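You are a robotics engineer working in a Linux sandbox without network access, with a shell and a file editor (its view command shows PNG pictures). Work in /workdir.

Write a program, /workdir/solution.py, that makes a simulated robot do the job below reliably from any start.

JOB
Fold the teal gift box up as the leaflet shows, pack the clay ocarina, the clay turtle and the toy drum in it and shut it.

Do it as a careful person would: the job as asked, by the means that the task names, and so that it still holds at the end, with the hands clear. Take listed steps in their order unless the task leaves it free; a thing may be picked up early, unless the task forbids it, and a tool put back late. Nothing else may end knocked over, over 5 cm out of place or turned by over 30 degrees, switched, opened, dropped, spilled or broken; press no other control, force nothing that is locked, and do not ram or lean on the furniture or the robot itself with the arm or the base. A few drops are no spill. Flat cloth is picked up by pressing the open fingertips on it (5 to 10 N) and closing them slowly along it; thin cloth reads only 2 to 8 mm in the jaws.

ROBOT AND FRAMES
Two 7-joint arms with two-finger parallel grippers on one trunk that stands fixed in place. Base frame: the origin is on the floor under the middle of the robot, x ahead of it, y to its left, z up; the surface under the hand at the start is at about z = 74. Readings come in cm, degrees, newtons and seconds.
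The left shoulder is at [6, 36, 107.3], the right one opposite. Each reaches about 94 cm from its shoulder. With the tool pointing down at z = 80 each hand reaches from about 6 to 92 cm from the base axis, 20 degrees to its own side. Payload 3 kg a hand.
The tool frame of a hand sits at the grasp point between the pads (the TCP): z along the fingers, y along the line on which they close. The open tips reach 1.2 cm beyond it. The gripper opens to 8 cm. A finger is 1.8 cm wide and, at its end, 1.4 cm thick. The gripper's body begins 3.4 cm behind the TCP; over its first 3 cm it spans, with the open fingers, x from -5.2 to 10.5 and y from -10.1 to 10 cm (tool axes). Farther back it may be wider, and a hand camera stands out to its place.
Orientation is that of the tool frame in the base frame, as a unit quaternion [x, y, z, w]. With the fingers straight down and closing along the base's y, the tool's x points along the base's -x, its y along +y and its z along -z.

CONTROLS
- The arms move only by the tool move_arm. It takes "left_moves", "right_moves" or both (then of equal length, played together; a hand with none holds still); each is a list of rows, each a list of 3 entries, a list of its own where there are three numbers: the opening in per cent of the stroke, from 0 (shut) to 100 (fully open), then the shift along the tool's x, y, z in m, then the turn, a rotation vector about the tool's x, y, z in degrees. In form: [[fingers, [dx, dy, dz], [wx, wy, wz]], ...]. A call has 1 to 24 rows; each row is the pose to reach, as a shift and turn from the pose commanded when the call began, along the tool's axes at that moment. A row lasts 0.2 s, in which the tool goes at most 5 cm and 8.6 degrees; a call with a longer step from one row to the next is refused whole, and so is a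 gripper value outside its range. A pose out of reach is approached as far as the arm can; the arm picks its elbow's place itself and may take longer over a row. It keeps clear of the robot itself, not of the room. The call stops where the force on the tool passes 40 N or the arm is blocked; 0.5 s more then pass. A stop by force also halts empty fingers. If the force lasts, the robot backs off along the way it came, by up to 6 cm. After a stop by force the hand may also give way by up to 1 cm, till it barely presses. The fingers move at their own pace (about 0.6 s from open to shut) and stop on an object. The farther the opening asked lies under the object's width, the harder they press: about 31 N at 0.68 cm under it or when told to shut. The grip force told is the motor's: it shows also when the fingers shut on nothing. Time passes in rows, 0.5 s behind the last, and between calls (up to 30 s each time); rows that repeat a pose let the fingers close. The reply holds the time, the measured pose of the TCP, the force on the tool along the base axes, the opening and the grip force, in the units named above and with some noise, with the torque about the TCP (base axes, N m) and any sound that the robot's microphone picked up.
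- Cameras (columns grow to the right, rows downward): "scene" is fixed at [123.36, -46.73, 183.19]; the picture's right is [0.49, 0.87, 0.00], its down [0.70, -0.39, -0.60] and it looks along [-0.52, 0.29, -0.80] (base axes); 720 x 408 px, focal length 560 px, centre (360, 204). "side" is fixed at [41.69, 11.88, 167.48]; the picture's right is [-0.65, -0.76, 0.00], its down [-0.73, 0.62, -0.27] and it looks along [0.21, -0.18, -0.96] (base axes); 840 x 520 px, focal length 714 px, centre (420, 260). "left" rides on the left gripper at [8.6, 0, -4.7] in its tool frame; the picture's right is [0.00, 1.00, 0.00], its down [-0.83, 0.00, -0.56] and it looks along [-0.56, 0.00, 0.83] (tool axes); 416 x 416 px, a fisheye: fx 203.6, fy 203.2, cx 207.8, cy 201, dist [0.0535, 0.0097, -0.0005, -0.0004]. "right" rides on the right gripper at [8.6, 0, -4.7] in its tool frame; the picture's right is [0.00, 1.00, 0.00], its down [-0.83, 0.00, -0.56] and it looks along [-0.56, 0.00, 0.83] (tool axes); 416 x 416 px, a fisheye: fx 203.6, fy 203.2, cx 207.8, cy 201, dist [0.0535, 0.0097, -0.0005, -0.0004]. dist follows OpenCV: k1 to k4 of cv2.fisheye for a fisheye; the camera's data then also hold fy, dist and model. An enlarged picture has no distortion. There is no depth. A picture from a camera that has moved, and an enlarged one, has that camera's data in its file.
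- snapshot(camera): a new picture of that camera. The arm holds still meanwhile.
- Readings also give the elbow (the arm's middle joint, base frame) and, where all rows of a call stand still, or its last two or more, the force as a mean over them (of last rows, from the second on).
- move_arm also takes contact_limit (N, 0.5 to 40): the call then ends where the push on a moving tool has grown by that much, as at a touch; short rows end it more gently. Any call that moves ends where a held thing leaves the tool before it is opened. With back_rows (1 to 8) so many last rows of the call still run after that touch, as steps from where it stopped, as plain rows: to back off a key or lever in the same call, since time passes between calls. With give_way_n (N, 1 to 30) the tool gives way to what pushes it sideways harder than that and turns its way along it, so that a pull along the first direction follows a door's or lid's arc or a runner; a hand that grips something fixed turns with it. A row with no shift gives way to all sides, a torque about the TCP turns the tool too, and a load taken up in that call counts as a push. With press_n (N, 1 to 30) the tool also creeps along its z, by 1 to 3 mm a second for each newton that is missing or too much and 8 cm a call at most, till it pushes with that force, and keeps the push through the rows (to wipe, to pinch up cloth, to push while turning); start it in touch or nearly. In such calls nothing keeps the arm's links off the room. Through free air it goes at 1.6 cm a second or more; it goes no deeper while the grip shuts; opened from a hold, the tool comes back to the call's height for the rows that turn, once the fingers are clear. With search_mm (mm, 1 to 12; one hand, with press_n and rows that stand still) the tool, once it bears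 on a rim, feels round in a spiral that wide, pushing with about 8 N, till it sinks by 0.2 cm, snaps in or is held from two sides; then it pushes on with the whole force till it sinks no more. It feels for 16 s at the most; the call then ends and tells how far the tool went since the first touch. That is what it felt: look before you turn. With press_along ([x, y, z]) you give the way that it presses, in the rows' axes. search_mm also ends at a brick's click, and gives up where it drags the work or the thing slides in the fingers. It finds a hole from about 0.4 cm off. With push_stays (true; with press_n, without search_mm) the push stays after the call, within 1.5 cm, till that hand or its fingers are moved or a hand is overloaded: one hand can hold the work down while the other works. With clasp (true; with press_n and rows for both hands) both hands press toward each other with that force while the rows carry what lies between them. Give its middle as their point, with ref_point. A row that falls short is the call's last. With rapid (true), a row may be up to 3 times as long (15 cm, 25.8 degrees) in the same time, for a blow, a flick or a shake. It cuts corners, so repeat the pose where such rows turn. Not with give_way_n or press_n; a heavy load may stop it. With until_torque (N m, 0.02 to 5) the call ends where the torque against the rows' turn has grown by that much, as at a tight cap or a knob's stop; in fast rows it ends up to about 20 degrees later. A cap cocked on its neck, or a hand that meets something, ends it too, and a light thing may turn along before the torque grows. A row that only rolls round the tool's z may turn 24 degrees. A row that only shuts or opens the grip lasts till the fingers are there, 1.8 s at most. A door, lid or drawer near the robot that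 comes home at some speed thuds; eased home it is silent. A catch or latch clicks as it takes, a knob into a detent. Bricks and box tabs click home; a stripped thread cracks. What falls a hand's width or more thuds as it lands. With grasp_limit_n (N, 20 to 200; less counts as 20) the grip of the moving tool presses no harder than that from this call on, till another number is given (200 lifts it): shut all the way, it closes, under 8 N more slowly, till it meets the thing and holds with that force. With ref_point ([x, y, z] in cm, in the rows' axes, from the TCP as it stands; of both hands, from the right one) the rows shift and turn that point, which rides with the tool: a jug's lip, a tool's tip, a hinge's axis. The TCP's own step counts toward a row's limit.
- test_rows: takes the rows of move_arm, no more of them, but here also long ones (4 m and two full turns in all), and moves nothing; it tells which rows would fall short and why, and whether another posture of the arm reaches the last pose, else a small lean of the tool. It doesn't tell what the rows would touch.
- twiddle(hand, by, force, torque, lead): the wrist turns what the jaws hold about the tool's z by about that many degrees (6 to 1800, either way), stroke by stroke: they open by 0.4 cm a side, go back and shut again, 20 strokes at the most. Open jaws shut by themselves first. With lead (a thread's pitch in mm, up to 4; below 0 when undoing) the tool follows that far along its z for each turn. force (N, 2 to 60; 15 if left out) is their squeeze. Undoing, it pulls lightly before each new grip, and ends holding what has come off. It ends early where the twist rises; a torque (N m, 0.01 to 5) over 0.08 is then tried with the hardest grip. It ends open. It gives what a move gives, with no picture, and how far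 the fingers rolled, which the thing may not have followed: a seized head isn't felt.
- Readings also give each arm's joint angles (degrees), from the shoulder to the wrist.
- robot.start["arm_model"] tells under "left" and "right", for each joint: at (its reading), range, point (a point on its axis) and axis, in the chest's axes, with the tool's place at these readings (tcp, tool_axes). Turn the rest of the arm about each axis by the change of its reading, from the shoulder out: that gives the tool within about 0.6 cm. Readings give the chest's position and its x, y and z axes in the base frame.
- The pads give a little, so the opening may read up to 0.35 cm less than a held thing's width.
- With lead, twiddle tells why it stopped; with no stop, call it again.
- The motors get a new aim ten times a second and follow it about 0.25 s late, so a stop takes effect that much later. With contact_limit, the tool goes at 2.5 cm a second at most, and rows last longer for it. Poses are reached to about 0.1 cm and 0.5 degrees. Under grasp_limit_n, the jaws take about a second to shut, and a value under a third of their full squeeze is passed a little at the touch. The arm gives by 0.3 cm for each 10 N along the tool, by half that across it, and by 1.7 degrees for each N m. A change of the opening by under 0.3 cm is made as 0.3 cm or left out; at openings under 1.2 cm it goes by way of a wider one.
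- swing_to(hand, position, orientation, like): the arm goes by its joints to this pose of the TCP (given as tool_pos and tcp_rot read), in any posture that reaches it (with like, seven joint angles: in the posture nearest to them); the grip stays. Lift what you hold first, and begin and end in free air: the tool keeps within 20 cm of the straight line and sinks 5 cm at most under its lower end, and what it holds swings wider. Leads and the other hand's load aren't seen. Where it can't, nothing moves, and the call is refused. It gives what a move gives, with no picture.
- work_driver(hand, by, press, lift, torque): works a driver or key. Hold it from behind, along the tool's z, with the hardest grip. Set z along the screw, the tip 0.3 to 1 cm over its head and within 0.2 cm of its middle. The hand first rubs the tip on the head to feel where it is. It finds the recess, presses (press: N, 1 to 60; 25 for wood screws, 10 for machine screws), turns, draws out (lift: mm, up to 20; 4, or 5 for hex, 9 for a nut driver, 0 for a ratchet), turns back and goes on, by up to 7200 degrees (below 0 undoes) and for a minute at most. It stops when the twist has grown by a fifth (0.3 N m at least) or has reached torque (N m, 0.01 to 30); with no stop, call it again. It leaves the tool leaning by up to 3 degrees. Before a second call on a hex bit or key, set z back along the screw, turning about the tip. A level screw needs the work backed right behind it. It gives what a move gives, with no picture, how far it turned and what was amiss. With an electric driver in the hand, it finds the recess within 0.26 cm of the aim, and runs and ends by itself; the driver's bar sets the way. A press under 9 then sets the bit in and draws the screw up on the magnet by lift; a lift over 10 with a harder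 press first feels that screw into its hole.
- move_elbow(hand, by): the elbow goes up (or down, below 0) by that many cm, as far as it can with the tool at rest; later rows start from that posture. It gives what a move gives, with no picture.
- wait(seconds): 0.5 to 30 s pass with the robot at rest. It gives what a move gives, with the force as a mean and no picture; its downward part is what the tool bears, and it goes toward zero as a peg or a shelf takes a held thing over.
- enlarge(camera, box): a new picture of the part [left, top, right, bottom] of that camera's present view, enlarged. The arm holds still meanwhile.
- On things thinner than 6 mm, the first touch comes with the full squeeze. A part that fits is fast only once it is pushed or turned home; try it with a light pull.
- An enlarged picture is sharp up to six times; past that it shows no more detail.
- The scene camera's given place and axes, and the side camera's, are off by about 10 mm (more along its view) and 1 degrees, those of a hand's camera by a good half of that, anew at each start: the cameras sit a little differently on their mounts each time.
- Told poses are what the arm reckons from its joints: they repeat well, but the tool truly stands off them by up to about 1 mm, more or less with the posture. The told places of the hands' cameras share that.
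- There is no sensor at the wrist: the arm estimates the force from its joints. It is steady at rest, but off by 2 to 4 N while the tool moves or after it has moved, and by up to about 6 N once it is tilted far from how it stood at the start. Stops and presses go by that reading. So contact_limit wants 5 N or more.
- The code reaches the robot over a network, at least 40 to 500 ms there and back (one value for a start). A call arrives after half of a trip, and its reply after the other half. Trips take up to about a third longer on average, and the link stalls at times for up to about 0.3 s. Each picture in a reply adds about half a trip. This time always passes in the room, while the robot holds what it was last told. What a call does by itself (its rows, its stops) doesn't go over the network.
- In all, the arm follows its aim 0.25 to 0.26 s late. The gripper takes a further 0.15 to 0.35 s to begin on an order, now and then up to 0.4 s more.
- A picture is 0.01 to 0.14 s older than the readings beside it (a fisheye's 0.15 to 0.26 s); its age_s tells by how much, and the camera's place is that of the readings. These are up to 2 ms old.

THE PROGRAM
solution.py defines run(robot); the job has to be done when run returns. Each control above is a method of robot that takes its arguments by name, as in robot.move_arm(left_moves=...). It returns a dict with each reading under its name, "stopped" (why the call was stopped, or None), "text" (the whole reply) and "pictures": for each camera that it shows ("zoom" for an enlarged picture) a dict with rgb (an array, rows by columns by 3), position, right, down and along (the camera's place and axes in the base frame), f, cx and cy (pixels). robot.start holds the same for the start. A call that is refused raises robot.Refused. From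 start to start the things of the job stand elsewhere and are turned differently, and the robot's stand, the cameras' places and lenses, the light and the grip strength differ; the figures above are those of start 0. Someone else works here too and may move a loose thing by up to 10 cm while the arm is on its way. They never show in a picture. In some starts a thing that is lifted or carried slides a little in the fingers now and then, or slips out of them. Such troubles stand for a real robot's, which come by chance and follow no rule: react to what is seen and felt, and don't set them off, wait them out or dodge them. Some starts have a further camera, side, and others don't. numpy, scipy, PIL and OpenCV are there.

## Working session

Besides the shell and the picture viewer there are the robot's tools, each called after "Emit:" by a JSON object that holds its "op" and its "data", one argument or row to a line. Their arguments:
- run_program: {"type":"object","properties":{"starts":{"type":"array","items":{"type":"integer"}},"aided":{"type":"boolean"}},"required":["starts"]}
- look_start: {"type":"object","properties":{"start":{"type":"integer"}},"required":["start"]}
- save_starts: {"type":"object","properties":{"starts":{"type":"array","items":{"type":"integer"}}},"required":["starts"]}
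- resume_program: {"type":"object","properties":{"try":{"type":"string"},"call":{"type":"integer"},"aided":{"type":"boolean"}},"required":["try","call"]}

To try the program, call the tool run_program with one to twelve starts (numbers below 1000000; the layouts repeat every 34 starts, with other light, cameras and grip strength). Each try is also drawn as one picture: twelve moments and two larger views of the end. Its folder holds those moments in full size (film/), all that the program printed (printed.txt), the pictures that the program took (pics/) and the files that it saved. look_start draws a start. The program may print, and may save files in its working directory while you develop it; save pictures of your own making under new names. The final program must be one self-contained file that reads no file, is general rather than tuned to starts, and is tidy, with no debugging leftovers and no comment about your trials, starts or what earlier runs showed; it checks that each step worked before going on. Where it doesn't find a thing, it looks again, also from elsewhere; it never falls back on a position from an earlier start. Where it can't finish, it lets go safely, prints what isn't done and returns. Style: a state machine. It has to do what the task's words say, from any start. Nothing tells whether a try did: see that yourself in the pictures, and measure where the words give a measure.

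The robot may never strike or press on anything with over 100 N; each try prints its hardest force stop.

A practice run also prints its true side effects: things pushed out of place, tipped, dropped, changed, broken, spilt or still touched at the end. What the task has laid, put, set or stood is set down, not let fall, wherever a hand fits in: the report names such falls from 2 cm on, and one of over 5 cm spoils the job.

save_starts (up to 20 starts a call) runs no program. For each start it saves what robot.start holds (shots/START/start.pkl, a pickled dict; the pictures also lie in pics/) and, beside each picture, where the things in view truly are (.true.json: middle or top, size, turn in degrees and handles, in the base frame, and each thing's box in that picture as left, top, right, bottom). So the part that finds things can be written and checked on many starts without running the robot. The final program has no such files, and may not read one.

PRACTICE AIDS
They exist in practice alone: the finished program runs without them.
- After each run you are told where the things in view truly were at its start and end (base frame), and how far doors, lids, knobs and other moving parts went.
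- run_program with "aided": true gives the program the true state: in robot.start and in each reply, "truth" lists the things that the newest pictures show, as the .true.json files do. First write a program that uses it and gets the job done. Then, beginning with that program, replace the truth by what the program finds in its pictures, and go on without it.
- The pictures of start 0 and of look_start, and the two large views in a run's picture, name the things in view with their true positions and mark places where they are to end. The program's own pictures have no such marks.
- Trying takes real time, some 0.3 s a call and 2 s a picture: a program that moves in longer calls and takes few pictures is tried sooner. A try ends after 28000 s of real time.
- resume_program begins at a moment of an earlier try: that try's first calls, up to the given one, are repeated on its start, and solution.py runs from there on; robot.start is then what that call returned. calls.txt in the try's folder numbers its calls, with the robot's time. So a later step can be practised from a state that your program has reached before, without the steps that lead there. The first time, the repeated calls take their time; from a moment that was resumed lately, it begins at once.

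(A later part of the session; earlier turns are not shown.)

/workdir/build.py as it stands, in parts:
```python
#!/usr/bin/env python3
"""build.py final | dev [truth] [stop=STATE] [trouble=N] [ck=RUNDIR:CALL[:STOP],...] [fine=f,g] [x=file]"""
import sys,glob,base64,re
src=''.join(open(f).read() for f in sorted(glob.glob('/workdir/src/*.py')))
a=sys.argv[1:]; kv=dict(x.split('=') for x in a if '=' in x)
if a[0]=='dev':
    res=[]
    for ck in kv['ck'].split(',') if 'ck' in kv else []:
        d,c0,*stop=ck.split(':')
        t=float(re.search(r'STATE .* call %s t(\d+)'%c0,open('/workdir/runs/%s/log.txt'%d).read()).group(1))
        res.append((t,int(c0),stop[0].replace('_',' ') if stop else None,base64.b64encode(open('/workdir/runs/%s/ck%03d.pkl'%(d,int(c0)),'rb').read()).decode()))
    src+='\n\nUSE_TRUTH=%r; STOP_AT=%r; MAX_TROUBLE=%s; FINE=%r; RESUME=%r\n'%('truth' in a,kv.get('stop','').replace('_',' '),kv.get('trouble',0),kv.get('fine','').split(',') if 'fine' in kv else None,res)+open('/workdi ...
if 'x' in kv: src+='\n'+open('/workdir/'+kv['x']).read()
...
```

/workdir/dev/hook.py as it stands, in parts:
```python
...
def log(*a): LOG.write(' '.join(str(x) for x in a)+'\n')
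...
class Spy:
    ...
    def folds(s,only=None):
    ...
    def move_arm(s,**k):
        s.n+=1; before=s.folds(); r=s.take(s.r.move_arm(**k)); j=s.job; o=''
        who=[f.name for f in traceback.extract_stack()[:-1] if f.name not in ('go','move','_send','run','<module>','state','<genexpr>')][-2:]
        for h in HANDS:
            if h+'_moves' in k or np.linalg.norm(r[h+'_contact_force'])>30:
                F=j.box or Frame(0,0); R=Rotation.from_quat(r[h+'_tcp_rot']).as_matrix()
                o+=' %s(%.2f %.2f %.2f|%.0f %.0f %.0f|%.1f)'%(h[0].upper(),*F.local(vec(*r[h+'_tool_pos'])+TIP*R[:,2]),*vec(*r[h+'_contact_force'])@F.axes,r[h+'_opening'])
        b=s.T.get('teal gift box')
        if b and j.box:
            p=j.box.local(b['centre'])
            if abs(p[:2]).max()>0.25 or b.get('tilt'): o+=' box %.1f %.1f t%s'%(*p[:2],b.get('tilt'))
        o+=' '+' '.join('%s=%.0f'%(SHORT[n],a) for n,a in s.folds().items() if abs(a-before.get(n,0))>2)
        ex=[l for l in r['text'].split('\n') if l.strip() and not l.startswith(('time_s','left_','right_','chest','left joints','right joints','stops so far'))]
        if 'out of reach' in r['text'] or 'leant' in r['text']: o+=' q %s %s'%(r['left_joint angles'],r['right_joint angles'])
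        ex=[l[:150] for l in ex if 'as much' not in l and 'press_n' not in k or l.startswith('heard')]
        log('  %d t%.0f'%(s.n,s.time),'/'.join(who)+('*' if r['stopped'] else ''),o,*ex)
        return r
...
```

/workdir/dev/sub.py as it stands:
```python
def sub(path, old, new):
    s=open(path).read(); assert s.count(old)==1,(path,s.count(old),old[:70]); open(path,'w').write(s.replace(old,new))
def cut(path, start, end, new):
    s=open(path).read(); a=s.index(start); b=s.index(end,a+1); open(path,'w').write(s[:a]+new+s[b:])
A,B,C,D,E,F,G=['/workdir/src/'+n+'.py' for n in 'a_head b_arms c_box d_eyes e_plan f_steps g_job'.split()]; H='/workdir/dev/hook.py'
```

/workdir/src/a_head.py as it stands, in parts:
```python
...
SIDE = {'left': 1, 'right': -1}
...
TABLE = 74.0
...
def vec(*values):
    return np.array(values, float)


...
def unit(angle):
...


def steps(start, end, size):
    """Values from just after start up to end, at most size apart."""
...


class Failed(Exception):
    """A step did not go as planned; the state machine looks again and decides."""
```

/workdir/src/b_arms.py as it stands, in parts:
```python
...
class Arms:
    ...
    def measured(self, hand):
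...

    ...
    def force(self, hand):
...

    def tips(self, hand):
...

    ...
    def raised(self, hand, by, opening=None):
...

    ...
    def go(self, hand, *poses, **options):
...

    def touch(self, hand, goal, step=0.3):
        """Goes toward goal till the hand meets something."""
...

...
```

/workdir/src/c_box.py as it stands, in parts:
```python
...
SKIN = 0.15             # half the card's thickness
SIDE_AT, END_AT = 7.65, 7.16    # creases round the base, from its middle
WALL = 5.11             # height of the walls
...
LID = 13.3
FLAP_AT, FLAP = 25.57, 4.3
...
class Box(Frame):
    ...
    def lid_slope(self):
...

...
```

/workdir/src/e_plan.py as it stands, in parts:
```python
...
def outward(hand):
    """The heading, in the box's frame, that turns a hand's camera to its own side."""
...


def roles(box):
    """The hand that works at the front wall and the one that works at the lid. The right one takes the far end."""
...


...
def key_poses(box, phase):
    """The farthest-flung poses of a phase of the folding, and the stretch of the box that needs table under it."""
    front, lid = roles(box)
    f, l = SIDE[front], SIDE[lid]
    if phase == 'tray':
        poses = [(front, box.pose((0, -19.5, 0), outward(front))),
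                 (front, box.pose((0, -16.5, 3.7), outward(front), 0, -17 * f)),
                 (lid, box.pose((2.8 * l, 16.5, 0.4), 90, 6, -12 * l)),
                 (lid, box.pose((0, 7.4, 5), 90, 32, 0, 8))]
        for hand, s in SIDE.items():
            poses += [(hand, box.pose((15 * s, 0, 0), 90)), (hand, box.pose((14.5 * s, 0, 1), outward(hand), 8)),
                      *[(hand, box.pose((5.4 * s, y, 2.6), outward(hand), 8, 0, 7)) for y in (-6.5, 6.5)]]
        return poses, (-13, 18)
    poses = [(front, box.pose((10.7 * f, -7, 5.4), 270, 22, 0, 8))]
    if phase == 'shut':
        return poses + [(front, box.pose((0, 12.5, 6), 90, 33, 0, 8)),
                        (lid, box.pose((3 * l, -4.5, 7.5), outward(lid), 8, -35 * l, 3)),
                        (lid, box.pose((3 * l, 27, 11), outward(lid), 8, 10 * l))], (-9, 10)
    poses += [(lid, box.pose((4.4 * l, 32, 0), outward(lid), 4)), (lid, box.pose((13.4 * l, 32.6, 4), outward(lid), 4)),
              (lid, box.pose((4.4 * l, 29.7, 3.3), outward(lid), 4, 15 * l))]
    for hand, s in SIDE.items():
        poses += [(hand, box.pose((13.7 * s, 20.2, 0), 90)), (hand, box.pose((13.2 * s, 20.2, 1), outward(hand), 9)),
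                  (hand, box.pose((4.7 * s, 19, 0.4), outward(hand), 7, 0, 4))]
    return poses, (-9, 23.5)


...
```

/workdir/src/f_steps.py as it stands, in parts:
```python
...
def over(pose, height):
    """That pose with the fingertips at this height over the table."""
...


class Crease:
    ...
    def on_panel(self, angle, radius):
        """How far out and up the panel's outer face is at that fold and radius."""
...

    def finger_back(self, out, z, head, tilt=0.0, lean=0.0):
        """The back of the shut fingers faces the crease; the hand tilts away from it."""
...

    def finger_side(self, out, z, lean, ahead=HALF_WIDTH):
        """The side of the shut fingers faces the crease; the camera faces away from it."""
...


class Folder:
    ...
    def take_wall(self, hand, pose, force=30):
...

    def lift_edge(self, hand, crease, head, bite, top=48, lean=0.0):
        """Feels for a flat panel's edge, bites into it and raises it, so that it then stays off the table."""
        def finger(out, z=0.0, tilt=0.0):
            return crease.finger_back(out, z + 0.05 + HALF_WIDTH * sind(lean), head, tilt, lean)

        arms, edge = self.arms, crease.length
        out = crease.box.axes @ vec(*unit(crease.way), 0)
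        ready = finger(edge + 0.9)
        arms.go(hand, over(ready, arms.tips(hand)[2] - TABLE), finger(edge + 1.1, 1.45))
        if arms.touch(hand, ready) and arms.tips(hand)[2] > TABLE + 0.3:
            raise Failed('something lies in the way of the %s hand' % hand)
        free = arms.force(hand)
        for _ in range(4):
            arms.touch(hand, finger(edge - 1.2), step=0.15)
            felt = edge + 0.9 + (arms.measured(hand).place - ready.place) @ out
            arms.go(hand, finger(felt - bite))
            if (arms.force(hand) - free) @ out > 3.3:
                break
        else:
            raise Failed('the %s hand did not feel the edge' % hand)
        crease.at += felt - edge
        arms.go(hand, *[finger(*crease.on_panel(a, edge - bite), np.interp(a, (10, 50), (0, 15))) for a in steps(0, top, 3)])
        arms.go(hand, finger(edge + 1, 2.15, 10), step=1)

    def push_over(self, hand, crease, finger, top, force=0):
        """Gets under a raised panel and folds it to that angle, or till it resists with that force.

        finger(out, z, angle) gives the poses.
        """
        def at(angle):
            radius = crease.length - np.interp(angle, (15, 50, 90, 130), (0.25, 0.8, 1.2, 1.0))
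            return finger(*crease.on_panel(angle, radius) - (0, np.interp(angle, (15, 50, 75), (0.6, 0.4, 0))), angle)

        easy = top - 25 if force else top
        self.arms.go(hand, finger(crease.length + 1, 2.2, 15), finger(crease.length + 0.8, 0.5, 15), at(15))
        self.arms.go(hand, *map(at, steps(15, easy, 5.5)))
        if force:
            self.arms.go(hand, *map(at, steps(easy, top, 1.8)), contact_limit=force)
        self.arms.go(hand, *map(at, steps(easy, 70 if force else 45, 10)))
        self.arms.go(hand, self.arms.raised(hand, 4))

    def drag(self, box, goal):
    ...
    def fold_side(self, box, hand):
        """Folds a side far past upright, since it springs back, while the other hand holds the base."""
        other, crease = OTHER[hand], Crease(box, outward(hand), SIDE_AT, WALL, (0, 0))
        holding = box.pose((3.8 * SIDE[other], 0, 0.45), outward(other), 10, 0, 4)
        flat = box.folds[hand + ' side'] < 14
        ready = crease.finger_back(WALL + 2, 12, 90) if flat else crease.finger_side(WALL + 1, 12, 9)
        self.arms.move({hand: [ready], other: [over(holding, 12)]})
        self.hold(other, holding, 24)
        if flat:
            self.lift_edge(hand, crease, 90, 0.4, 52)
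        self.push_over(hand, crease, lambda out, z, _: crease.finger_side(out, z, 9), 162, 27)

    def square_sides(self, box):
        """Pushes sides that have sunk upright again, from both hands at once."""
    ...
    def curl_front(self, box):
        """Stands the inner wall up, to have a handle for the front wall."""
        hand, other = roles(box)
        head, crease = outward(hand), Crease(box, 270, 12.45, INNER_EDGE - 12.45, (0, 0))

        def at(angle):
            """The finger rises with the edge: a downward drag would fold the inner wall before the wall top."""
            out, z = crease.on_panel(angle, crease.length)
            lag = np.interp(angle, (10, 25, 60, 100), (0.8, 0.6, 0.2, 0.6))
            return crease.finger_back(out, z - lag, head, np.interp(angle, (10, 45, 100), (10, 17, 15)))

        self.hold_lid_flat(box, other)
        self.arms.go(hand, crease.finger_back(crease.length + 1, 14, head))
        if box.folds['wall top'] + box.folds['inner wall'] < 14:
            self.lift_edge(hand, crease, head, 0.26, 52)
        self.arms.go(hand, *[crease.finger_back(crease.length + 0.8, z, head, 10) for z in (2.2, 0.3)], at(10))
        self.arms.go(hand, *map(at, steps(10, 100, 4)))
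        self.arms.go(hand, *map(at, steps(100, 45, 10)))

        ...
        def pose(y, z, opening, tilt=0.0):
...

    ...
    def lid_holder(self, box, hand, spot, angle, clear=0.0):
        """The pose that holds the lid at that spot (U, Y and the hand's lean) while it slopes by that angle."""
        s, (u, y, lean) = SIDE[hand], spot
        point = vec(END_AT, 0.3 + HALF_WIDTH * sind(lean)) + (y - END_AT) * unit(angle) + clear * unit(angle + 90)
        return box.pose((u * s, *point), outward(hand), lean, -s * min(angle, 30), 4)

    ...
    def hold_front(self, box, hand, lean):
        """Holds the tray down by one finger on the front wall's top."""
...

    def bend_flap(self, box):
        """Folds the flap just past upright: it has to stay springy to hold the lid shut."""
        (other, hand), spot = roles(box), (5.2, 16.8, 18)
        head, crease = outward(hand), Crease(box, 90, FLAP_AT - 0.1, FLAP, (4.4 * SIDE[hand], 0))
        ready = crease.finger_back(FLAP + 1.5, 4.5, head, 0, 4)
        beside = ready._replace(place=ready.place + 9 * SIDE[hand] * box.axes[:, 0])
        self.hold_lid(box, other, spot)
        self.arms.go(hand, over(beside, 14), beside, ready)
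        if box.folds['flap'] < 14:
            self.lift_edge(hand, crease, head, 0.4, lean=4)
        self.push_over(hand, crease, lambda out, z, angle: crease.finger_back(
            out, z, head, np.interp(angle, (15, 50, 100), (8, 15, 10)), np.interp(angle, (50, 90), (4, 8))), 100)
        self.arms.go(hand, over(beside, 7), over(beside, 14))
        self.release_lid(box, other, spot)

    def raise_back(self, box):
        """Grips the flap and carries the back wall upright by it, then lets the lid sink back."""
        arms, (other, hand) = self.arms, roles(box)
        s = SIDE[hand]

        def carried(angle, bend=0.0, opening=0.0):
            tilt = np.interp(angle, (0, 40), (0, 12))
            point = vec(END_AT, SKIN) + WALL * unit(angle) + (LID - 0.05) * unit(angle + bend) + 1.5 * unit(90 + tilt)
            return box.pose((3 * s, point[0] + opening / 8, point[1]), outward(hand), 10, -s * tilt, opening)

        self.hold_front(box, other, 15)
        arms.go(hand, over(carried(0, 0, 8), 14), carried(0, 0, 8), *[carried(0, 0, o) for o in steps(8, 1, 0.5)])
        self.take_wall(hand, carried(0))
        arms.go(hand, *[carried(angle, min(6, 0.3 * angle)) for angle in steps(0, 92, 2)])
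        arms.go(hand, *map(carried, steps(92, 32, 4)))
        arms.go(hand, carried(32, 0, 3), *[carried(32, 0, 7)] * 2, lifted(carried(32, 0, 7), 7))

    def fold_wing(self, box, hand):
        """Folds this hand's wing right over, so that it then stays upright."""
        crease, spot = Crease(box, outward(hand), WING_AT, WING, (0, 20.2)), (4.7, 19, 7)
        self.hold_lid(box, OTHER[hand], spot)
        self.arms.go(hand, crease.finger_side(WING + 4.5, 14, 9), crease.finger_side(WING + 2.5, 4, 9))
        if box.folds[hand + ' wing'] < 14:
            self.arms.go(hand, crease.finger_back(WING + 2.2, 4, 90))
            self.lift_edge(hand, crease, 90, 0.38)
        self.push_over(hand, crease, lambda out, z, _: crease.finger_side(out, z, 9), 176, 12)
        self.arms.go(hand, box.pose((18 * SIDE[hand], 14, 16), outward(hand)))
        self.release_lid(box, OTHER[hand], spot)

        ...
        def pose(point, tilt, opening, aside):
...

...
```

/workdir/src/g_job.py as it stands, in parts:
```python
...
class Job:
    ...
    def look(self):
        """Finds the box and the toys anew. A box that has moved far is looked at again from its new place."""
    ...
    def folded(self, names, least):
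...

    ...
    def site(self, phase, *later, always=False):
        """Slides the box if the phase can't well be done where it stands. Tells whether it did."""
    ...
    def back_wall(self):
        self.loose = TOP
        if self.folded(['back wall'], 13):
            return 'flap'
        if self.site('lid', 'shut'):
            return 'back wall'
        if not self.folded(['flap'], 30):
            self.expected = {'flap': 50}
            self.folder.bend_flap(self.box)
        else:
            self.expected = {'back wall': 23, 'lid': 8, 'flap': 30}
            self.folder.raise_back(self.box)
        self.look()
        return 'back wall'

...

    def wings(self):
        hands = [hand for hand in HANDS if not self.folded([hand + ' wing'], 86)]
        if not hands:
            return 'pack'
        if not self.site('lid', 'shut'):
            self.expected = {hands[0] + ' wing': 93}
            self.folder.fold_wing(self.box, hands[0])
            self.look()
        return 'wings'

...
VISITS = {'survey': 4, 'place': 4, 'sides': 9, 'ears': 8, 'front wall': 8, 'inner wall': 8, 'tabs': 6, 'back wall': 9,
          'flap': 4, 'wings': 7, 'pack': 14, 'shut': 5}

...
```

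View /workdir/runs/051_start36/film.png

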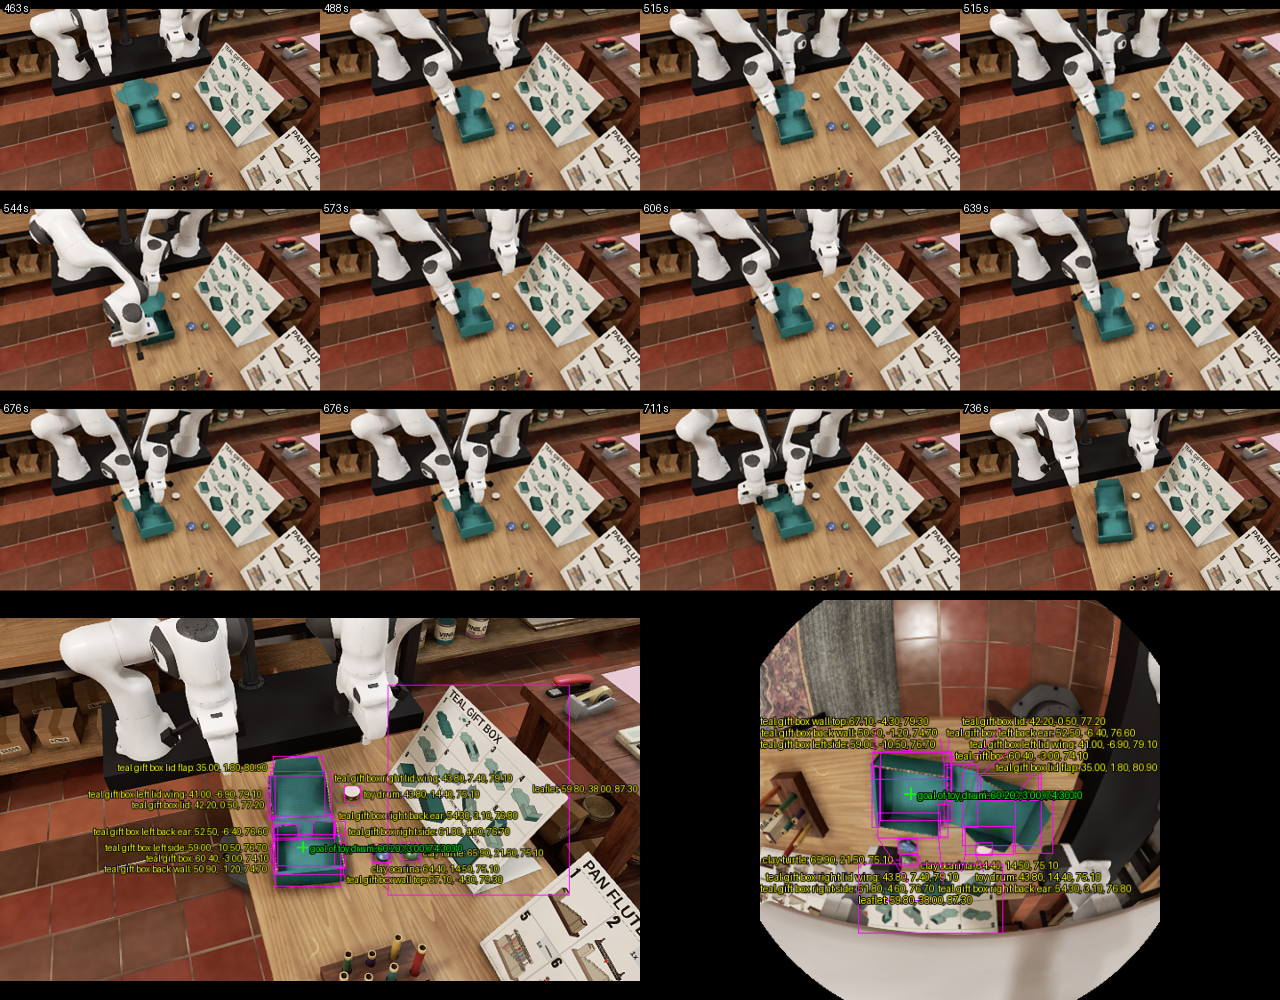

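```bash
cd /workdir && ls runs/051_start36 | head -30; grep -n -E "^ *(319|320|321|295|296)\b" runs/051_start36/calls.txt | cut -c1-400; grep -E "^  321" runs/051_start36/log.txt; grep -h "blocked" runs/*/log.txt | cut -c1-230 | head -20
```

```text
calls.txt
ck201.pkl
ck210.pkl
ck232.pkl
ck247.pkl
ck264.pkl
ck280.pkl
ck305.pkl
film
film.png
log.txt
look210.pkl
look232.pkl
look247.pkl
look264.pkl
look280.pkl
look305.pkl
look326.pkl
pics
printed.txt
solution.py
295:295 672.0 s move_arm
296:296 675.5 s move_arm
319:319 726.8 s move_arm
320:320 727.7 s move_arm
321:321 729.1 s move_arm
  321 t729 push_over/send*  R(-5.20 20.18 1.76|-0 -0 2|0.0) box -0.0 0.3 t14 rw=150 stopped in row 4 (left hand): the arm was blocked (hand on something outside); the commanded pose is now the measured one
STOP stopped in row 18 (left hand): the arm was blocked (hand on the other arm); the commanded pose is now the measured one
  294 t618 pack/pick_up*  L(16.73 -25.92 3.63|1 0 0|7.4)  the left forearm leant on something, up to 15 N stopped in row 3 (left hand): the arm was blocked (forearm on something outside); the commanded pose is now th
## Trouble with pack: stopped in row 3 (left hand): the arm was blocked (forearm on something outside); the commanded pose is now the measured one
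  208 t476 rise/send*  L(7.86 25.60 20.63|1 1 -0|2.4) R(-4.36 16.85 0.46|3 0 0|5.0)  q [32.6, -19.0, 25.2, 155.8, 11.9, 41.8, -41.7] [21.9, 24.2, 22.2, 153.0, 31.6, -2.8, -80.6] left hand out of reach, approached as far as the arm
## While letting go: stopped in row 2 (left hand): the arm was blocked (arm near the other arm); the commanded pose is now the measured one
  321 t729 push_over/send*  R(-5.20 20.18 1.76|-0 -0 2|0.0) box -0.0 0.3 t14 rw=150 stopped in row 4 (left hand): the arm was blocked (hand on something outside); the commanded pose is now the measured one
## Trouble with wings: stopped in row 4 (left hand): the arm was blocked (hand on something outside); the commanded pose is now the measured one
```

```bash
cd /workdir && grep -E "PLACE|flap" runs/047_start36/log.txt | cut -c1-150; grep -h -A1 -B3 -E "lift_edge/send.*(ls|rs|lw|rw|f|wt|iw)=" runs/04[0-3]*/log.txt | grep -E "touch/send\*|lift_edge" | cut -c1-120 | head -70
```

```text
PLACE 90 58 -3
     flap (18, 5.2, 0):l r10  the other arm 1.0/0.0 L[ 4. 30.  8.] R[-6. 17.  2.]
PLACE 90 61 -3
     flap (18, 5.2, 0):l r10  the other arm 2.1/0.0 L[ 4. 30.  8.] R[-6. 17.  2.]
PLACE 90 64 -3
     flap (18, 5.2, 0):l r10  the other arm 1.2/0.0 L[ 4. 30.  8.] R[-6. 17.  2.]
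PLACE 90 58 -9
     flap (10, 4.4, 0):l r5  the other arm 1.9/0.0 L[ 4. 33.  5.] R[-5. 17.  2.]
PLACE 90 61 -9
     flap (10, 4.4, 0):l r5  the other arm 1.6/0.0 L[ 4. 33.  5.] R[-5. 17.  2.]
PLACE 90 64 -9
     flap (10, 4.4, 0):l r5  the other arm 1.3/0.0 L[ 4. 33.  5.] R[-5. 17.  2.]
     flap (18, 5.2, 0):l r10  the other arm 1.3/0.0 L[ 4. 30.  8.] R[-6. 17.  2.]
     flap (18, 5.2, 4):l r10  the other arm 0.5/0.0 L[ 4. 30.  8.] R[-6. 17.  2.]
PLACE 90 58 -15
     flap (10, 4.4, 0):l r6  the other arm 4.1/0.0 L[ 4. 32.  1.] R[-5. 17.  2.]
PLACE 90 61 -15
     flap (10, 4.4, 0):l r5  the other arm 2.7/0.0 L[ 4. 33.  5.] R[-5. 17.  2.]
PLACE 90 64 -15
     flap (10, 4.4, 0):l r5  the other arm 2.6/0.0 L[ 4. 33.  5.] R[-5. 17.  2.]
PLACE 90 58 -22
     flap (10, 4.4, 0):l r8  the other arm 2.9/8.0 L[ 5. 26.  4.] R[-5. 17.  2.]
PLACE 90 61 -22
     flap (10, 4.4, 0):l r6  the other arm 3.4/0.0 L[ 4. 32.  1.] R[-5. 17.  2.]
PLACE 90 64 -22
     flap (10, 4.4, 0):l r5  the other arm 2.6/0.0 L[ 4. 33.  5.] R[-5. 17.  2.]
PLACE 270 40 -2
PLACE 270 43 -2
PLACE 270 46 -10
PLACE 270 41 -16
PLACE 270 46 -16
  26 t49 touch/send*  R(-14.00 -0.00 0.05|-0 -0 0|0.0) 
  27 t50 lift_edge/send  R(-13.96 -0.00 0.05|-6 -0 1|0.0) 
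  28 t55 lift_edge/send  R(-12.05 0.02 3.67|-4 2 0|0.0) rs=50
  29 t56 lift_edge/send  R(-14.87 0.03 1.95|3 1 -1|0.0) rs=22
  61 t127 touch/send*  L(14.15 0.06 0.19|2 1 0|0.0) 
  62 t128 lift_edge/send  L(14.14 -0.00 0.09|7 4 4|0.0) 
  63 t132 lift_edge/send  L(12.28 -0.02 3.58|7 0 2|0.0) ls=49
  64 t134 lift_edge/send  L(15.08 -0.02 1.96|-0 1 1|0.0) ls=20
  127 t288 touch/send*  R(-0.15 -19.14 -0.01|0 -3 -1|0.0) 
  128 t289 lift_edge/send  R(-0.14 -19.12 0.02|-2 -5 -1|0.0) 
  129 t293 lift_edge/send  R(-0.12 -17.32 3.89|-0 -7 2|0.0) fw=3 wt=30 iw=15
  130 t295 lift_edge/send  R(0.01 -20.05 1.90|-0 1 -1|0.0) fw=0 wt=11 iw=2
  27 t46 touch/send*  R(-14.09 0.00 0.14|-1 -1 1|0.0) 
  28 t47 lift_edge/send  R(-14.06 0.01 0.11|-6 1 3|0.0) 
  29 t51 lift_edge/send  R(-12.22 -0.01 3.65|-7 0 1|0.0) rs=49
  30 t52 lift_edge/send  R(-15.09 0.06 1.94|-0 1 1|0.0) rs=20
  49 t89 touch/send*  L(14.03 0.04 0.09|1 -1 0|0.0) 
  50 t90 lift_edge/send  L(14.00 0.02 0.05|5 1 2|0.0) 
  51 t94 lift_edge/send  L(12.26 -0.06 3.53|5 2 -0|0.0) ls=46
  52 t95 lift_edge/send  L(14.95 -0.02 1.94|-1 -1 0|0.0) ls=19
  104 t216 touch/send*  R(-0.07 -19.22 0.06|-2 -2 2|0.0) 
  105 t217 lift_edge/send  R(-0.07 -19.20 0.10|-2 -7 1|0.0) 
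  106 t221 lift_edge/send  R(-0.05 -17.37 3.99|-3 -7 4|0.0) wt=31 iw=15
  107 t222 lift_edge/send  R(-0.03 -20.15 1.98|-1 0 1|0.0) fw=0 wt=11 iw=2
  27 t56 touch/send*  R(-14.19 -0.08 0.13|-1 1 0|0.0) 
  28 t57 lift_edge/send  R(-14.15 -0.05 0.08|-8 -3 5|0.0) 
  29 t62 lift_edge/send  R(-12.12 0.07 3.53|-0 -1 -0|0.0) rs=14
  30 t63 lift_edge/send  R(-15.18 0.03 2.06|1 1 1|0.0) 
  47 t104 touch/send*  L(14.00 -0.03 0.12|2 1 -1|0.0) 
  48 t105 lift_edge/send  L(13.96 -0.01 0.07|8 -2 4|0.0) 
  49 t109 lift_edge/send  L(12.09 0.07 3.64|8 -2 1|0.0) ls=50
  50 t111 lift_edge/send  L(14.98 0.06 1.96|-4 -2 -1|0.0) ls=21
  38 t69 touch/send*  R(-14.22 0.11 0.10|-1 2 -1|0.0) 
  39 t70 lift_edge/send  R(-14.18 0.12 0.05|-5 6 3|0.0) 
  40 t74 lift_edge/send  R(-12.34 -0.02 3.56|-8 3 0|0.0) rs=49
  41 t76 lift_edge/send  R(-15.19 0.01 1.97|-1 1 -1|0.0) rs=20
  59 t113 touch/send*  L(14.02 0.04 0.09|-1 -1 -2|0.0) 
  60 t114 lift_edge/send  L(13.98 0.02 0.07|4 1 1|0.0) 
  61 t118 lift_edge/send  L(11.92 0.04 3.59|-4 -1 0|0.0) ls=12
  62 t120 lift_edge/send  L(15.06 -0.05 1.96|-4 -0 0|0.0) 
  38 t69 touch/send*  R(-14.19 -0.09 0.11|-0 2 -1|0.0) 
  39 t70 lift_edge/send  R(-14.17 -0.08 0.03|-5 0 1|0.0) 
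  40 t74 lift_edge/send  R(-12.31 -0.02 3.63|-8 4 0|0.0) rs=49
  41 t75 lift_edge/send  R(-15.13 0.04 1.93|1 4 1|0.0) rs=20
  58 t117 touch/send*  L(14.02 0.05 0.10|-1 -1 1|0.0) 
  59 t118 lift_edge/send  L(13.98 -0.00 0.07|5 3 4|0.0) 
  60 t122 lift_edge/send  L(11.98 -0.08 3.60|-2 0 -0|0.0) ls=3
  61 t123 lift_edge/send  L(14.95 0.07 1.92|-3 1 0|0.0) 
  78 t160 touch/send*  L(13.97 0.09 0.02|-2 0 1|0.0) 
  79 t161 lift_edge/send  L(13.90 0.01 -0.07|4 2 2|0.0) 
  80 t165 lift_edge/send  L(11.92 -0.02 3.53|-1 -2 -2|0.0) ls=52
  81 t167 lift_edge/send  L(14.95 0.02 1.95|-3 1 1|0.0) ls=23
  136 t297 touch/send*  R(0.12 -19.15 0.15|0 -1 -3|0.0) 
  137 t298 lift_edge/send  R(0.01 -19.08 0.16|1 -5 -3|0.0) 
  138 t302 lift_edge/send  R(-0.04 -17.35 3.98|-2 -5 1|0.0) fw=4 wt=27 iw=16
  139 t303 lift_edge/send  R(0.13 -20.10 2.00|-0 1 2|0.0) fw=0 wt=9 iw=2
```

```bash
cd /workdir
PYTHONPATH=dev python3 - <<'EOF'
from sub import *
cut(F,"    def lift_edge(","    def push_over(",'''    def lift_edge(self, hand, crease, head, force, top=48):
        """Feels for a flat panel's edge, bites into it with that force and raises it: it then stays off the table."""
        def finger(out, z=0.0, tilt=0.0):
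            return crease.finger_back(out, level + z, head, tilt)

        def push():
            return (arms.force(hand) - free) @ out

        arms, edge, level = self.arms, crease.length, 0.03
        out = crease.box.axes @ vec(*unit(crease.way), 0)
        arms.go(hand, over(finger(edge + 0.9), arms.tips(hand)[2] - TABLE), finger(edge + 1.1, 1.5))
        if arms.touch(hand, finger(edge + 0.9, -0.3), step=0.25):
            level = arms.tips(hand)[2] - TABLE
            if level > 0.3:
                raise Failed('something lies in the way of the %s hand' % hand)
        level = np.clip(level, -0.1, 0.08)
        arms.go(hand, finger(edge + 0.8))
        free = arms.force(hand)
        for _ in range(4):
            arms.touch(hand, finger(edge - 1.2), step=0.15)
            felt, bite = edge + (arms.measured(hand).place - finger(edge).place) @ out, 0.28
            arms.go(hand, finger(felt - bite))
            if push() > 3.3:
                break
        else:
            raise Failed('the %s hand did not feel the edge' % hand)
        while push() < force and bite < 0.6:
            bite += 0.12
            arms.go(hand, finger(felt - bite))
        crease.at += felt - edge
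        arms.go(hand, *[finger(*crease.on_panel(a, edge - bite), np.interp(a, (10, 50), (0, 15))) for a in steps(0, top, 3)])
        arms.go(hand, finger(edge + 1, 2.15, 10), step=1)

''')
sub(F,"self.lift_edge(hand, crease, 90, 0.4, 52)","self.lift_edge(hand, crease, 90, 8, 52)")
sub(F,"self.lift_edge(hand, crease, head, 0.26, 52)","self.lift_edge(hand, crease, head, 4.5, 52)")
sub(F,"self.lift_edge(hand, crease, 90, 0.38)","self.lift_edge(hand, crease, 90, 8)")
sub(F,"self.lift_edge(hand, crease, head, 0.4, lean=4)","self.lift_edge(hand, crease, head, 8)")
sub(F,"""        self.arms.go(hand, *map(at, steps(easy, 70 if force else 45, 10)))
        self.arms.go(hand, self.arms.raised(hand, 4))
""","""        self.arms.go(hand, *map(at, steps(easy, 0.45 * top, 10)))
""")
sub(F,"crease.finger_side(out, z, 9), 162, 27)\n","crease.finger_side(out, z, 9), 162, 27)\n        self.arms.go(hand, self.arms.raised(hand, 4))\n")
sub(F,"crease.finger_side(out, z, 9), 176, 12)\n        self.arms.go(hand, box.pose(","crease.finger_side(out, z, 9), 175)\n        self.arms.go(hand, self.arms.raised(hand, 4), box.pose(")
sub(F,"spot = roles(box), (5.2, 16.8, 18)","spot = roles(box), (5.2, 17, 18)")
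sub(F,"(4.7, 19, 7)","(4.7, 19.6, 7)")
sub(E,"(4.7 * s, 19, 0.4)","(4.7 * s, 19.6, 0.4)")
sub(F,"ready = crease.finger_back(FLAP + 1.5, 4.5, head, 0, 4)","ready = crease.finger_back(FLAP + 1.5, 4, head, 0, 3)")
sub(F,"np.interp(angle, (50, 90), (4, 8))), 100)\n        self.arms.go(hand, over(beside, 7), over(beside, 14))","np.interp(angle, (30, 90), (0, 8))), 100)\n        self.arms.go(hand, ready, beside, over(beside, 14))")
sub(F,"outward(hand), lean, -s * min(angle, 30), 4)","outward(hand), lean, -s * min(angle, box.lid_slope(), 30), 4)")
cut(F,"    def raise_back(","    def fold_wing(",'''    def raise_back(self, box):
        """Carries the back wall upright by the flap, lets the lid sink back and folds the flap over again."""
        arms, (other, hand) = self.arms, roles(box)
        s, back, lid = SIDE[hand], box.folds['back wall'], box.folds['lid']

        def carried(angle, bend, tilt, opening=0.0):
            point = vec(END_AT, SKIN) + WALL * unit(angle) + (LID - 0.05) * unit(angle + bend) + 1.5 * unit(90 + tilt)
            return box.pose((3 * s, *point + opening / 8 * unit(tilt)), outward(hand), 10, -s * tilt, opening)

        first = min(box.lid_slope(), 20)
        self.hold_front(box, other, 15)
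        arms.go(hand, over(carried(back, lid, first, 8), 20), *[carried(back, lid, first, o) for o in steps(8.5, 1, 0.5)])
        self.take_wall(hand, carried(back, lid, first))
        arms.go(hand, *[carried(angle, np.clip(0.3 * angle, lid, 6), np.interp(angle, (back, 50), (first, 14)))
                        for angle in steps(back, 92, 2)])
        arms.go(hand, *[carried(angle, 0, np.interp(angle, (30, 70), (40, 14))) for angle in steps(92, 30, 3)])
        arms.go(hand, *[carried(30, 0, tilt, opening) for tilt, opening in ((36, 2), (30, 4), (24, 6), (20, 7))])
        arms.go(hand, arms.raised(hand, 7))

''')
cut(G,"        if self.folded(['back wall'], 13):","    def wings(",'''        if self.folded(['back wall'], 13) and self.folded(['flap'], 38):
            return 'wings'
        if self.site('lid', 'shut'):
            return 'back wall'
        if not self.folded(['flap'], 22):
            self.expected = {'flap': 50}
            self.folder.bend_flap(self.box)
        else:
            self.expected = {'back wall': 23, 'lid': 8, 'flap': 46}
            self.folder.raise_back(self.box)
        self.look()
        return 'back wall'

''')
sub(G,"'flap': 4, ","")
sub(E,"    poses += [(lid, box.pose((4.4 * l, 32, 0), outward(lid), 4)), (lid, box.pose((13.4 * l, 32.6, 4), outward(lid), 4)),\n              (lid, box.pose((4.4 * l, 29.7, 3.3), outward(lid), 4, 15 * l))]",
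"    poses += [(lid, box.pose((4.4 * l, 32, 0), outward(lid))), (lid, box.pose((13.4 * l, 32.6, 4), outward(lid))),\n              (lid, box.pose((4.4 * l, 29.7, 3.3), outward(lid), 0, 15 * l))]")
sub(H,"        log('  %d t%.0f'%(s.n,s.time),'/'.join(who)","        if r['stopped'] and ('blocked' in r['stopped'] or 'passed its' in r['stopped']): log('FULL',repr(r['text']))\n        log('  %d t%.0f'%(s.n,s.time),'/'.join(who)")
EOF
./build.py dev trouble=2 ck=043_start60:177:back_wall,041_start47:128,051_start36:210,049_start60:187,051_start36:305
```

```text
1616 lines
```

Emit:
{"op": "resume_program", "data": {
  "try": "051_start36",
  "call": 210,
  "aided": true
}}

```text
start 36: the program ran to its end; ended at 709 s after 108 calls; force stops 0; side effects: none; picture: runs/052_start36/film.png
truly, at the start (base frame, cm): teal gift box middle [59.5, -3.9, 74.1], turned 91.0 degrees; clay ocarina middle [64.4, 14.5, 75.1], turned -19.0 degrees; teal gift box inside top [59.3, -3.9, 74.3], turned 91.0 degrees; clay turtle middle [65.9, 21.5, 75.1], turned 170.0 degrees; toy drum middle [43.8, 14.4, 75.1], turned 152.0 degrees; leaflet middle [59.8, 38.0, 87.3], turned 5.0 degrees; teal gift box left side middle [59.7, -14.1, 74.1], turned to -0.0 degrees (shut 90.0, open 0.0); teal gift box left front ear middle [69.5, -13.9, 74.1], turned to -0.0 degrees (shut 90.0, open 0.0); teal gift box front wall middle [69.2, -3.7, 74.1], turned to -0.0 degrees (shut 90.0, open 0.0); teal gift box wall top middle [72.1, -3.6, 74.1], turned to -0.0 degrees (shut 90.0, open 0.0); teal gift box left back ear middle [50.0, -14.4, 74.1], turned to 0.0 degrees (shut 90.0, open 0.0); teal gift box back wall middle [49.7, -4.2, 74.1], turned to -0.0 degrees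 (shut 90.0, open 0.0); teal gift box inner wall middle [74.9, -3.5, 74.1], turned to 0.0 degrees (shut 90.0, open 0.0); teal gift box right side middle [59.2, 6.3, 74.1], turned to -0.0 degrees (shut 90.0, open 0.0); teal gift box right front ear middle [68.9, 6.5, 74.1], turned to -0.0 degrees (shut 90.0, open 0.0); teal gift box right back ear middle [49.5, 6.0, 74.1], turned to 0.0 degrees (shut 90.0, open 0.0)
truly, at the end (base frame, cm): teal gift box middle [59.9, -2.5, 74.1], turned 79.0 degrees; clay ocarina middle [64.4, 14.5, 75.1], turned -19.0 degrees; teal gift box inside top [59.8, -2.5, 74.3], turned 79.0 degrees; clay turtle middle [65.9, 21.5, 75.1], turned 170.0 degrees; toy drum middle [43.8, 14.4, 75.1], turned 152.0 degrees; teal gift box right lid wing middle [44.5, 8.0, 81.2], turned to 88.6 degrees (shut 90.0, open 0.0); teal gift box lid flap middle [36.0, 2.3, 84.2], turned to 45.6 degrees (shut 90.0, open 0.0); teal gift box left lid wing middle [41.6, -6.3, 81.2], turned to 85.4 degrees (shut 90.0, open 0.0); teal gift box lid middle [42.6, 1.0, 79.3], turned to -1.2 degrees (shut 90.0, open 0.0); teal gift box right back ear middle [53.9, 3.7, 76.8], turned to 82.8 degrees (shut 90.0, open 0.0); teal gift box left side middle [58.4, -10.1, 76.7], turned to 89.5 degrees (shut 90.0, open 0.0); teal gift box left back ear middle [52.0, -5.9, 76.7], turned to 83.8 degrees (shut 90.0, open 0.0); teal gift box right side middle [61.5, 5.0, 76.7], turned to 88.8 degrees (shut 90.0, open 0.0); teal gift box back wall middle [50.7, -0.7, 75.3], turned to 26.8 degrees (shut 90.0, open 0.0); teal gift box wall top middle [66.6, -3.9, 79.3], turned to 82.8 degrees (shut 90.0, open 0.0); teal gift box inner wall middle [66.3, -3.8, 76.8], turned to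 96.3 degrees (shut 90.0, open 0.0)
truly, parts that move: teal gift box left side turns from 90 (shut) to 0 (open) degrees: -0 at the start, -0 to 90.1 on the way, 89.5 at the end; teal gift box left front ear turns from 90 (shut) to 0 (open) degrees: -0 at the start, -0 to -0 on the way, -0 at the end; teal gift box front wall turns from 90 (shut) to 0 (open) degrees: -0 at the start, -0 to 89.8 on the way, 89.5 at the end; teal gift box wall top turns from 90 (shut) to 0 (open) degrees: -0 at the start, -0 to 82.8 on the way, 82.8 at the end; teal gift box left back ear turns from 90 (shut) to 0 (open) degrees: 0 at the start, 0 to 89.4 on the way, 83.8 at the end; teal gift box back wall turns from 90 (shut) to 0 (open) degrees: -0 at the start, -1.2 to 86.5 on the way, 26.8 at the end; teal gift box inner wall turns from 90 (shut) to 0 (open) degrees: 0 at the start, 0 to 96.4 on the way, 96.3 at the end; teal gift box right side turns from 90 (shut) to 0 (open) degrees: -0 at the start, -0 to 88.9 on the way, 88.8 at the end
Trouble with back wall: the left hand fell short of its pose
Trouble with wings: stopped in row 6 (left hand): the arm was blocked (hand on something outside); the commanded pose is now the measured one
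```

```bash
cd /workdir; cut -c1-190 runs/052_start36/log.txt | grep -v -E "views_from|rise/|swing|resync"
```

```text
STATE back wall call 210 t483
  211 t487 hold_lid/send  R(-5.10 16.87 1.47|3 -1 -0|4.0) 
  212 t488 hold/send  R(-5.09 16.88 1.37|2 -2 -1|4.0) 
  213 t490 touch/send*  R(-5.13 16.90 0.57|3 1 0|4.0) 
  214 t492 press/send  R(-5.09 16.86 0.52|2 5 22|4.0) 
  215 t496 bend_flap/send  L(4.40 32.49 4.03|1 0 -0|0.0) 
  216 t497 lift_edge/send  L(4.41 32.06 1.55|0 1 0|0.0) 
  217 t500 touch/send*  L(4.38 31.97 -0.01|-0 0 0|0.0) 
  218 t500 lift_edge/send  L(4.41 31.77 0.01|-0 1 1|0.0) 
  219 t502 touch/send*  L(4.39 31.43 -0.02|-0 2 -0|0.0) 
  220 t503 lift_edge/send  L(4.44 31.14 0.00|1 2 0|0.0) 
  221 t505 touch/send*  L(4.45 31.06 0.03|0 2 0|0.0) 
  222 t506 lift_edge/send  L(4.45 31.07 0.03|-0 1 1|0.0) 
  223 t507 touch/send  L(4.45 31.05 0.03|1 4 0|0.0)  q [53.2, 22.7, 2.1, 150.9, -6.1, 6.8, -28.7] [6.5, 30.5, 31.6, 143.5, 43.9, -0.6, -100.8] left hand out of reach, approached as far as th
## Trouble with back wall: the left hand fell short of its pose
  224 t509 let_go/send  L(4.46 30.98 1.97|-0 0 0|0.0) R(-5.10 16.91 1.64|2 0 -1|4.0) 
LOOK 229 (59.7 -2.8 89.7) mis 0.033 cpu 0.3 err 0.06 -0.03 -0.3 bw=0/0 l=-0/-0 f=0/1 lw=-1/0 rw=1/0
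TOYS oca(17.3 -4.6)e0.0 tur(23.9 -6.4)e0.5 dru(16.9 15.9)e0.2
STATE back wall call 229 t514
  230 t520 hold_lid/send  R(-5.21 16.89 1.45|2 -0 -1|4.0) 
  231 t520 hold/send  R(-5.18 16.99 1.35|2 0 -1|4.0) 
  232 t522 touch/send*  R(-5.18 16.97 0.57|2 -1 -1|4.0) 
  233 t524 press/send  R(-5.17 16.94 0.50|1 5 23|4.0) 
  234 t528 bend_flap/send  L(4.46 32.54 3.91|-0 2 1|0.0) 
  235 t529 lift_edge/send  L(4.51 32.11 1.48|-0 1 1|0.0) 
  236 t532 touch/send*  L(4.43 31.94 -0.01|0 1 2|0.0) 
  237 t532 lift_edge/send  L(4.38 31.87 0.00|0 1 2|0.0) 
  238 t534 touch/send*  L(4.42 31.52 -0.01|0 0 1|0.0) 
  239 t535 lift_edge/send  L(4.41 31.21 0.01|-0 0 0|0.0) 
  240 t536 touch/send*  L(4.41 31.18 0.00|-0 -0 1|0.0) 
  241 t537 lift_edge/send  L(4.38 31.10 -0.02|1 4 4|0.0) 
  242 t538 lift_edge/send  L(4.42 31.05 0.00|2 5 2|0.0) 
  243 t540 lift_edge/send  L(4.46 30.90 -0.01|3 8 3|0.0) 
  244 t540 lift_edge/send  L(4.45 30.90 -0.01|3 8 3|0.0) 
  245 t544 lift_edge/send  L(4.42 29.71 2.49|4 6 2|0.0) f=42
  246 t546 lift_edge/send  L(4.40 32.23 1.96|-0 0 1|0.0) f=17
  247 t547 push_over/send  L(4.41 30.81 0.15|1 0 0|0.0) 
  248 t551 push_over/send  L(4.31 26.59 3.06|-2 3 -0|0.0) box -0.1 -0.3 t0 f=91
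  249 t553 push_over/send  L(4.40 29.47 1.81|0 0 1|0.0) box -0.1 -0.3 t0 f=45
  250 t556 bend_flap/send  L(13.41 32.51 13.88|1 1 1|0.0) box -0.1 -0.3 t0 
  251 t557 release_lid/send  R(-5.30 15.88 8.94|2 0 -2|4.0) 
LOOK 256 (59.8 -3.0 89.1) mis 0.034 cpu 0.3 err 0.06 0.04 0.1 bw=1/-0 l=-1/0 f=44/45 lw=-1/0 rw=1/0
TOYS oca(17.6 -4.3)e0.0 tur(24.2 -6.0)e0.5 dru(17.0 16.2)e0.2
STATE back wall call 256 t562
  257 t566 hold_front/send  R(-10.74 -7.00 16.01|1 0 -1|8.0) fw=90
  258 t568 hold/send  R(-10.64 -7.06 6.19|2 0 -0|8.0) 
  259 t570 touch/send*  R(-10.68 -7.09 5.33|1 0 1|8.0) 
  260 t572 press/send  R(-10.62 -7.38 5.22|-2 2 14|7.9) box 0.1 0.0 t3 
  261 t578 raise_back/send  L(2.88 26.10 1.68|0 0 1|4.5) box 0.2 0.0 t2 
  262 t581 raise_back/send  L(2.95 25.62 1.68|-0 2 2|1.0) box 0.2 -0.1 t1 l=2 f=75
  263 t582 grip/send  L(2.86 25.47 1.66|-1 -0 2|0.3) box 0.2 -0.1 t1 f=87
  264 t588 raise_back/send  L(2.97 17.96 16.13|0 3 1|0.3) box 0.3 -0.1 t3 bw=39 l=15 f=47
  265 t593 raise_back/send  L(3.00 4.78 19.86|-0 2 0|0.3) box 0.3 -0.2 t3 lbe=89 rbe=89 bw=86 l=9 f=6
  266 t598 raise_back/send  L(2.98 22.19 10.50|1 6 4|0.3) box 0.3 -0.1 t0 lbe=84 rbe=84 bw=30 l=3 f=97
  267 t599 raise_back/send  L(2.96 23.35 11.10|1 0 0|7.0) box 0.3 -0.1 t1 l=-0 f=48
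  268 t601 raise_back/send  L(2.96 23.36 18.09|-1 1 0|7.0) box 0.3 -0.1 t1 
LOOK 272 (60.0 -2.9 88.5) mis 0.031 cpu 0.2 err 0.07 0.06 0.5 bw=29/30 l=0/-0 f=49/48 lw=0/0 rw=2/0
TOYS oca(17.5 -4.0)e0.1 tur(24.2 -5.7)e0.5 dru(16.7 16.5)e0.2
STATE back wall call 272 t606
STATE wings call 272 t606
  273 t611 hold_lid/send  R(-4.66 19.41 1.40|1 -0 -0|4.0) box 0.1 0.7 t23 
  274 t612 hold/send  R(-4.60 19.47 1.06|0 -0 -1|4.0) box 0.0 0.9 t25 
  275 t613 touch/send*  R(-4.61 19.41 0.39|1 -0 1|4.0) box 0.0 1.0 t28 
  276 t615 press/send  R(-4.61 19.42 0.34|-3 6 24|4.0) box 0.0 1.0 t28 
  277 t618 fold_wing/send  L(14.81 20.18 3.88|1 -0 1|0.0) box 0.0 1.0 t28 
  278 t621 fold_wing/send  L(14.88 20.20 4.02|-1 0 0|0.0) box 0.0 1.0 t28 
  279 t623 lift_edge/send  L(13.77 20.21 1.54|1 -0 -0|0.0) box 0.0 1.0 t28 
  280 t626 touch/send*  L(13.64 20.22 -0.03|0 0 1|0.0) box 0.0 1.0 t28 
  281 t627 lift_edge/send  L(13.47 20.13 0.00|-0 -1 0|0.0) box 0.0 1.0 t28 
  282 t629 touch/send*  L(12.95 20.16 -0.01|1 -1 0|0.0) box 0.0 1.0 t28 
  283 t630 lift_edge/send  L(12.90 20.18 -0.01|8 0 5|0.0) box 0.0 1.0 t28 
  284 t634 lift_edge/send  L(11.69 20.16 2.73|8 1 2|0.0) box 0.0 1.0 t28 lw=44
  285 t635 lift_edge/send  L(13.95 20.21 1.91|0 -0 1|0.0) box 0.0 1.0 t28 lw=18
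  286 t639 push_over/send  L(12.23 20.17 0.30|1 1 0|0.0) box 0.0 1.0 t28 
  287 t644 push_over/send  L(5.80 20.12 2.20|3 -1 4|0.0) box 0.0 1.0 t28 lw=140
  288 t646 push_over/send  L(5.00 20.13 0.64|1 1 6|0.0) box 0.0 1.0 t28 lw=171
  289 t649 push_over/send  L(9.04 20.14 3.19|-1 0 -1|0.0) box 0.0 1.0 t28 lw=89
  290 t651 fold_wing/send  L(18.07 13.96 16.02|-0 -1 0|0.0) box 0.0 1.0 t28 
  291 t656 release_lid/send  R(-4.75 12.39 13.36|3 -1 -1|4.0) 
LOOK 295 (59.9 -2.9 89.5) mis 0.031 cpu 0.2 err 0.07 0.00 0.5 bw=27/28 l=0/-0 f=48/48 lw=90/89 rw=2/1
TOYS oca(17.5 -4.4)e0.1 tur(24.1 -6.1)e0.5 dru(17.0 16.1)e0.2
STATE wings call 295 t659
  296 t664 hold_lid/send  L(4.65 19.56 1.53|-0 1 2|4.0) box 0.1 0.6 t21 
  297 t665 hold/send  L(4.68 19.51 1.18|1 -1 1|4.0) box 0.1 0.7 t24 
  298 t667 touch/send*  L(4.65 19.51 0.38|0 -0 2|4.0) box 0.1 0.9 t27 
  299 t668 press/send  L(4.65 19.52 0.35|5 6 24|4.0) box 0.1 0.9 t27 
  300 t672 fold_wing/send  R(-14.77 20.28 3.83|1 0 0|0.0) box 0.1 0.9 t27 
  301 t675 fold_wing/send  R(-14.83 20.27 3.97|1 0 -1|0.0) box 0.1 0.9 t27 
  302 t677 lift_edge/send  R(-13.73 20.22 1.62|1 0 0|0.0) box 0.1 0.9 t27 
  303 t680 touch/send*  R(-13.59 20.29 -0.01|0 1 0|0.0) box 0.1 0.9 t27 
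  304 t681 lift_edge/send  R(-13.51 20.17 0.01|1 1 1|0.0) box 0.1 0.9 t27 
  305 t683 touch/send*  R(-12.65 20.24 -0.01|-1 -1 -1|0.0) box 0.1 0.9 t27 
  306 t684 lift_edge/send  R(-12.62 20.22 -0.02|-7 3 1|0.0) box 0.1 0.9 t27 
  307 t685 lift_edge/send  R(-12.60 20.22 -0.02|-11 2 1|0.0) box 0.1 0.9 t27 
  308 t689 lift_edge/send  R(-11.25 20.20 2.70|-6 5 1|0.0) box 0.1 0.9 t27 rw=46
  309 t690 lift_edge/send  R(-13.59 20.10 1.93|2 2 -1|0.0) box 0.1 0.9 t27 rw=19
  310 t694 push_over/send  R(-11.89 20.26 0.29|1 0 -2|0.0) box 0.1 0.9 t27 
  311 t700 push_over/send  R(-5.55 20.14 2.27|-2 -0 3|0.0) box 0.1 0.9 t27 rw=138
FULL "time_s: 701.6\nleft_tool_pos: [40.46, 2.11, 75.59]\nleft_tcp_rot: [0.709, 0.703, -0.044, 0.044]\nleft_contact_force: [-4.0, 4.8, 23.3]\nleft_still pressing with: 24\nleft_torque: [0.3,
  312 t702 push_over/send*  R(-4.82 20.11 1.12|-2 -1 2|0.0) box 0.1 0.9 t27 rw=162 stopped in row 6 (left hand): the arm was blocked (hand on something outside); the commanded pose is now th
## Trouble with wings: stopped in row 6 (left hand): the arm was blocked (hand on something outside); the commanded pose is now the measured one
  313 t703 let_go/send  L(4.70 19.53 1.49|-0 1 1|4.0) R(-4.82 20.09 2.99|3 -0 -1|0.0) box 0.2 -0.2 t27 rw=89
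LOOK 318 (60.0 -2.6 78.7) mis 0.039 cpu 0.2 err 0.05 0.08 -0.3 bw=27/27 l=-2/-1 f=48/46 lw=91/89 rw=86/85
TOYS oca(17.7 -1.1)e0.1 tur(24.5 -1.5)e0.5 dru(13.4 19.0)e0.2
STOPPED
END t708 lbe=83 rbe=84 ls=89 rs=90 lw=89 rw=85 bw=27 l=-1 wt=83 iw=96 f=46 fw=90
```

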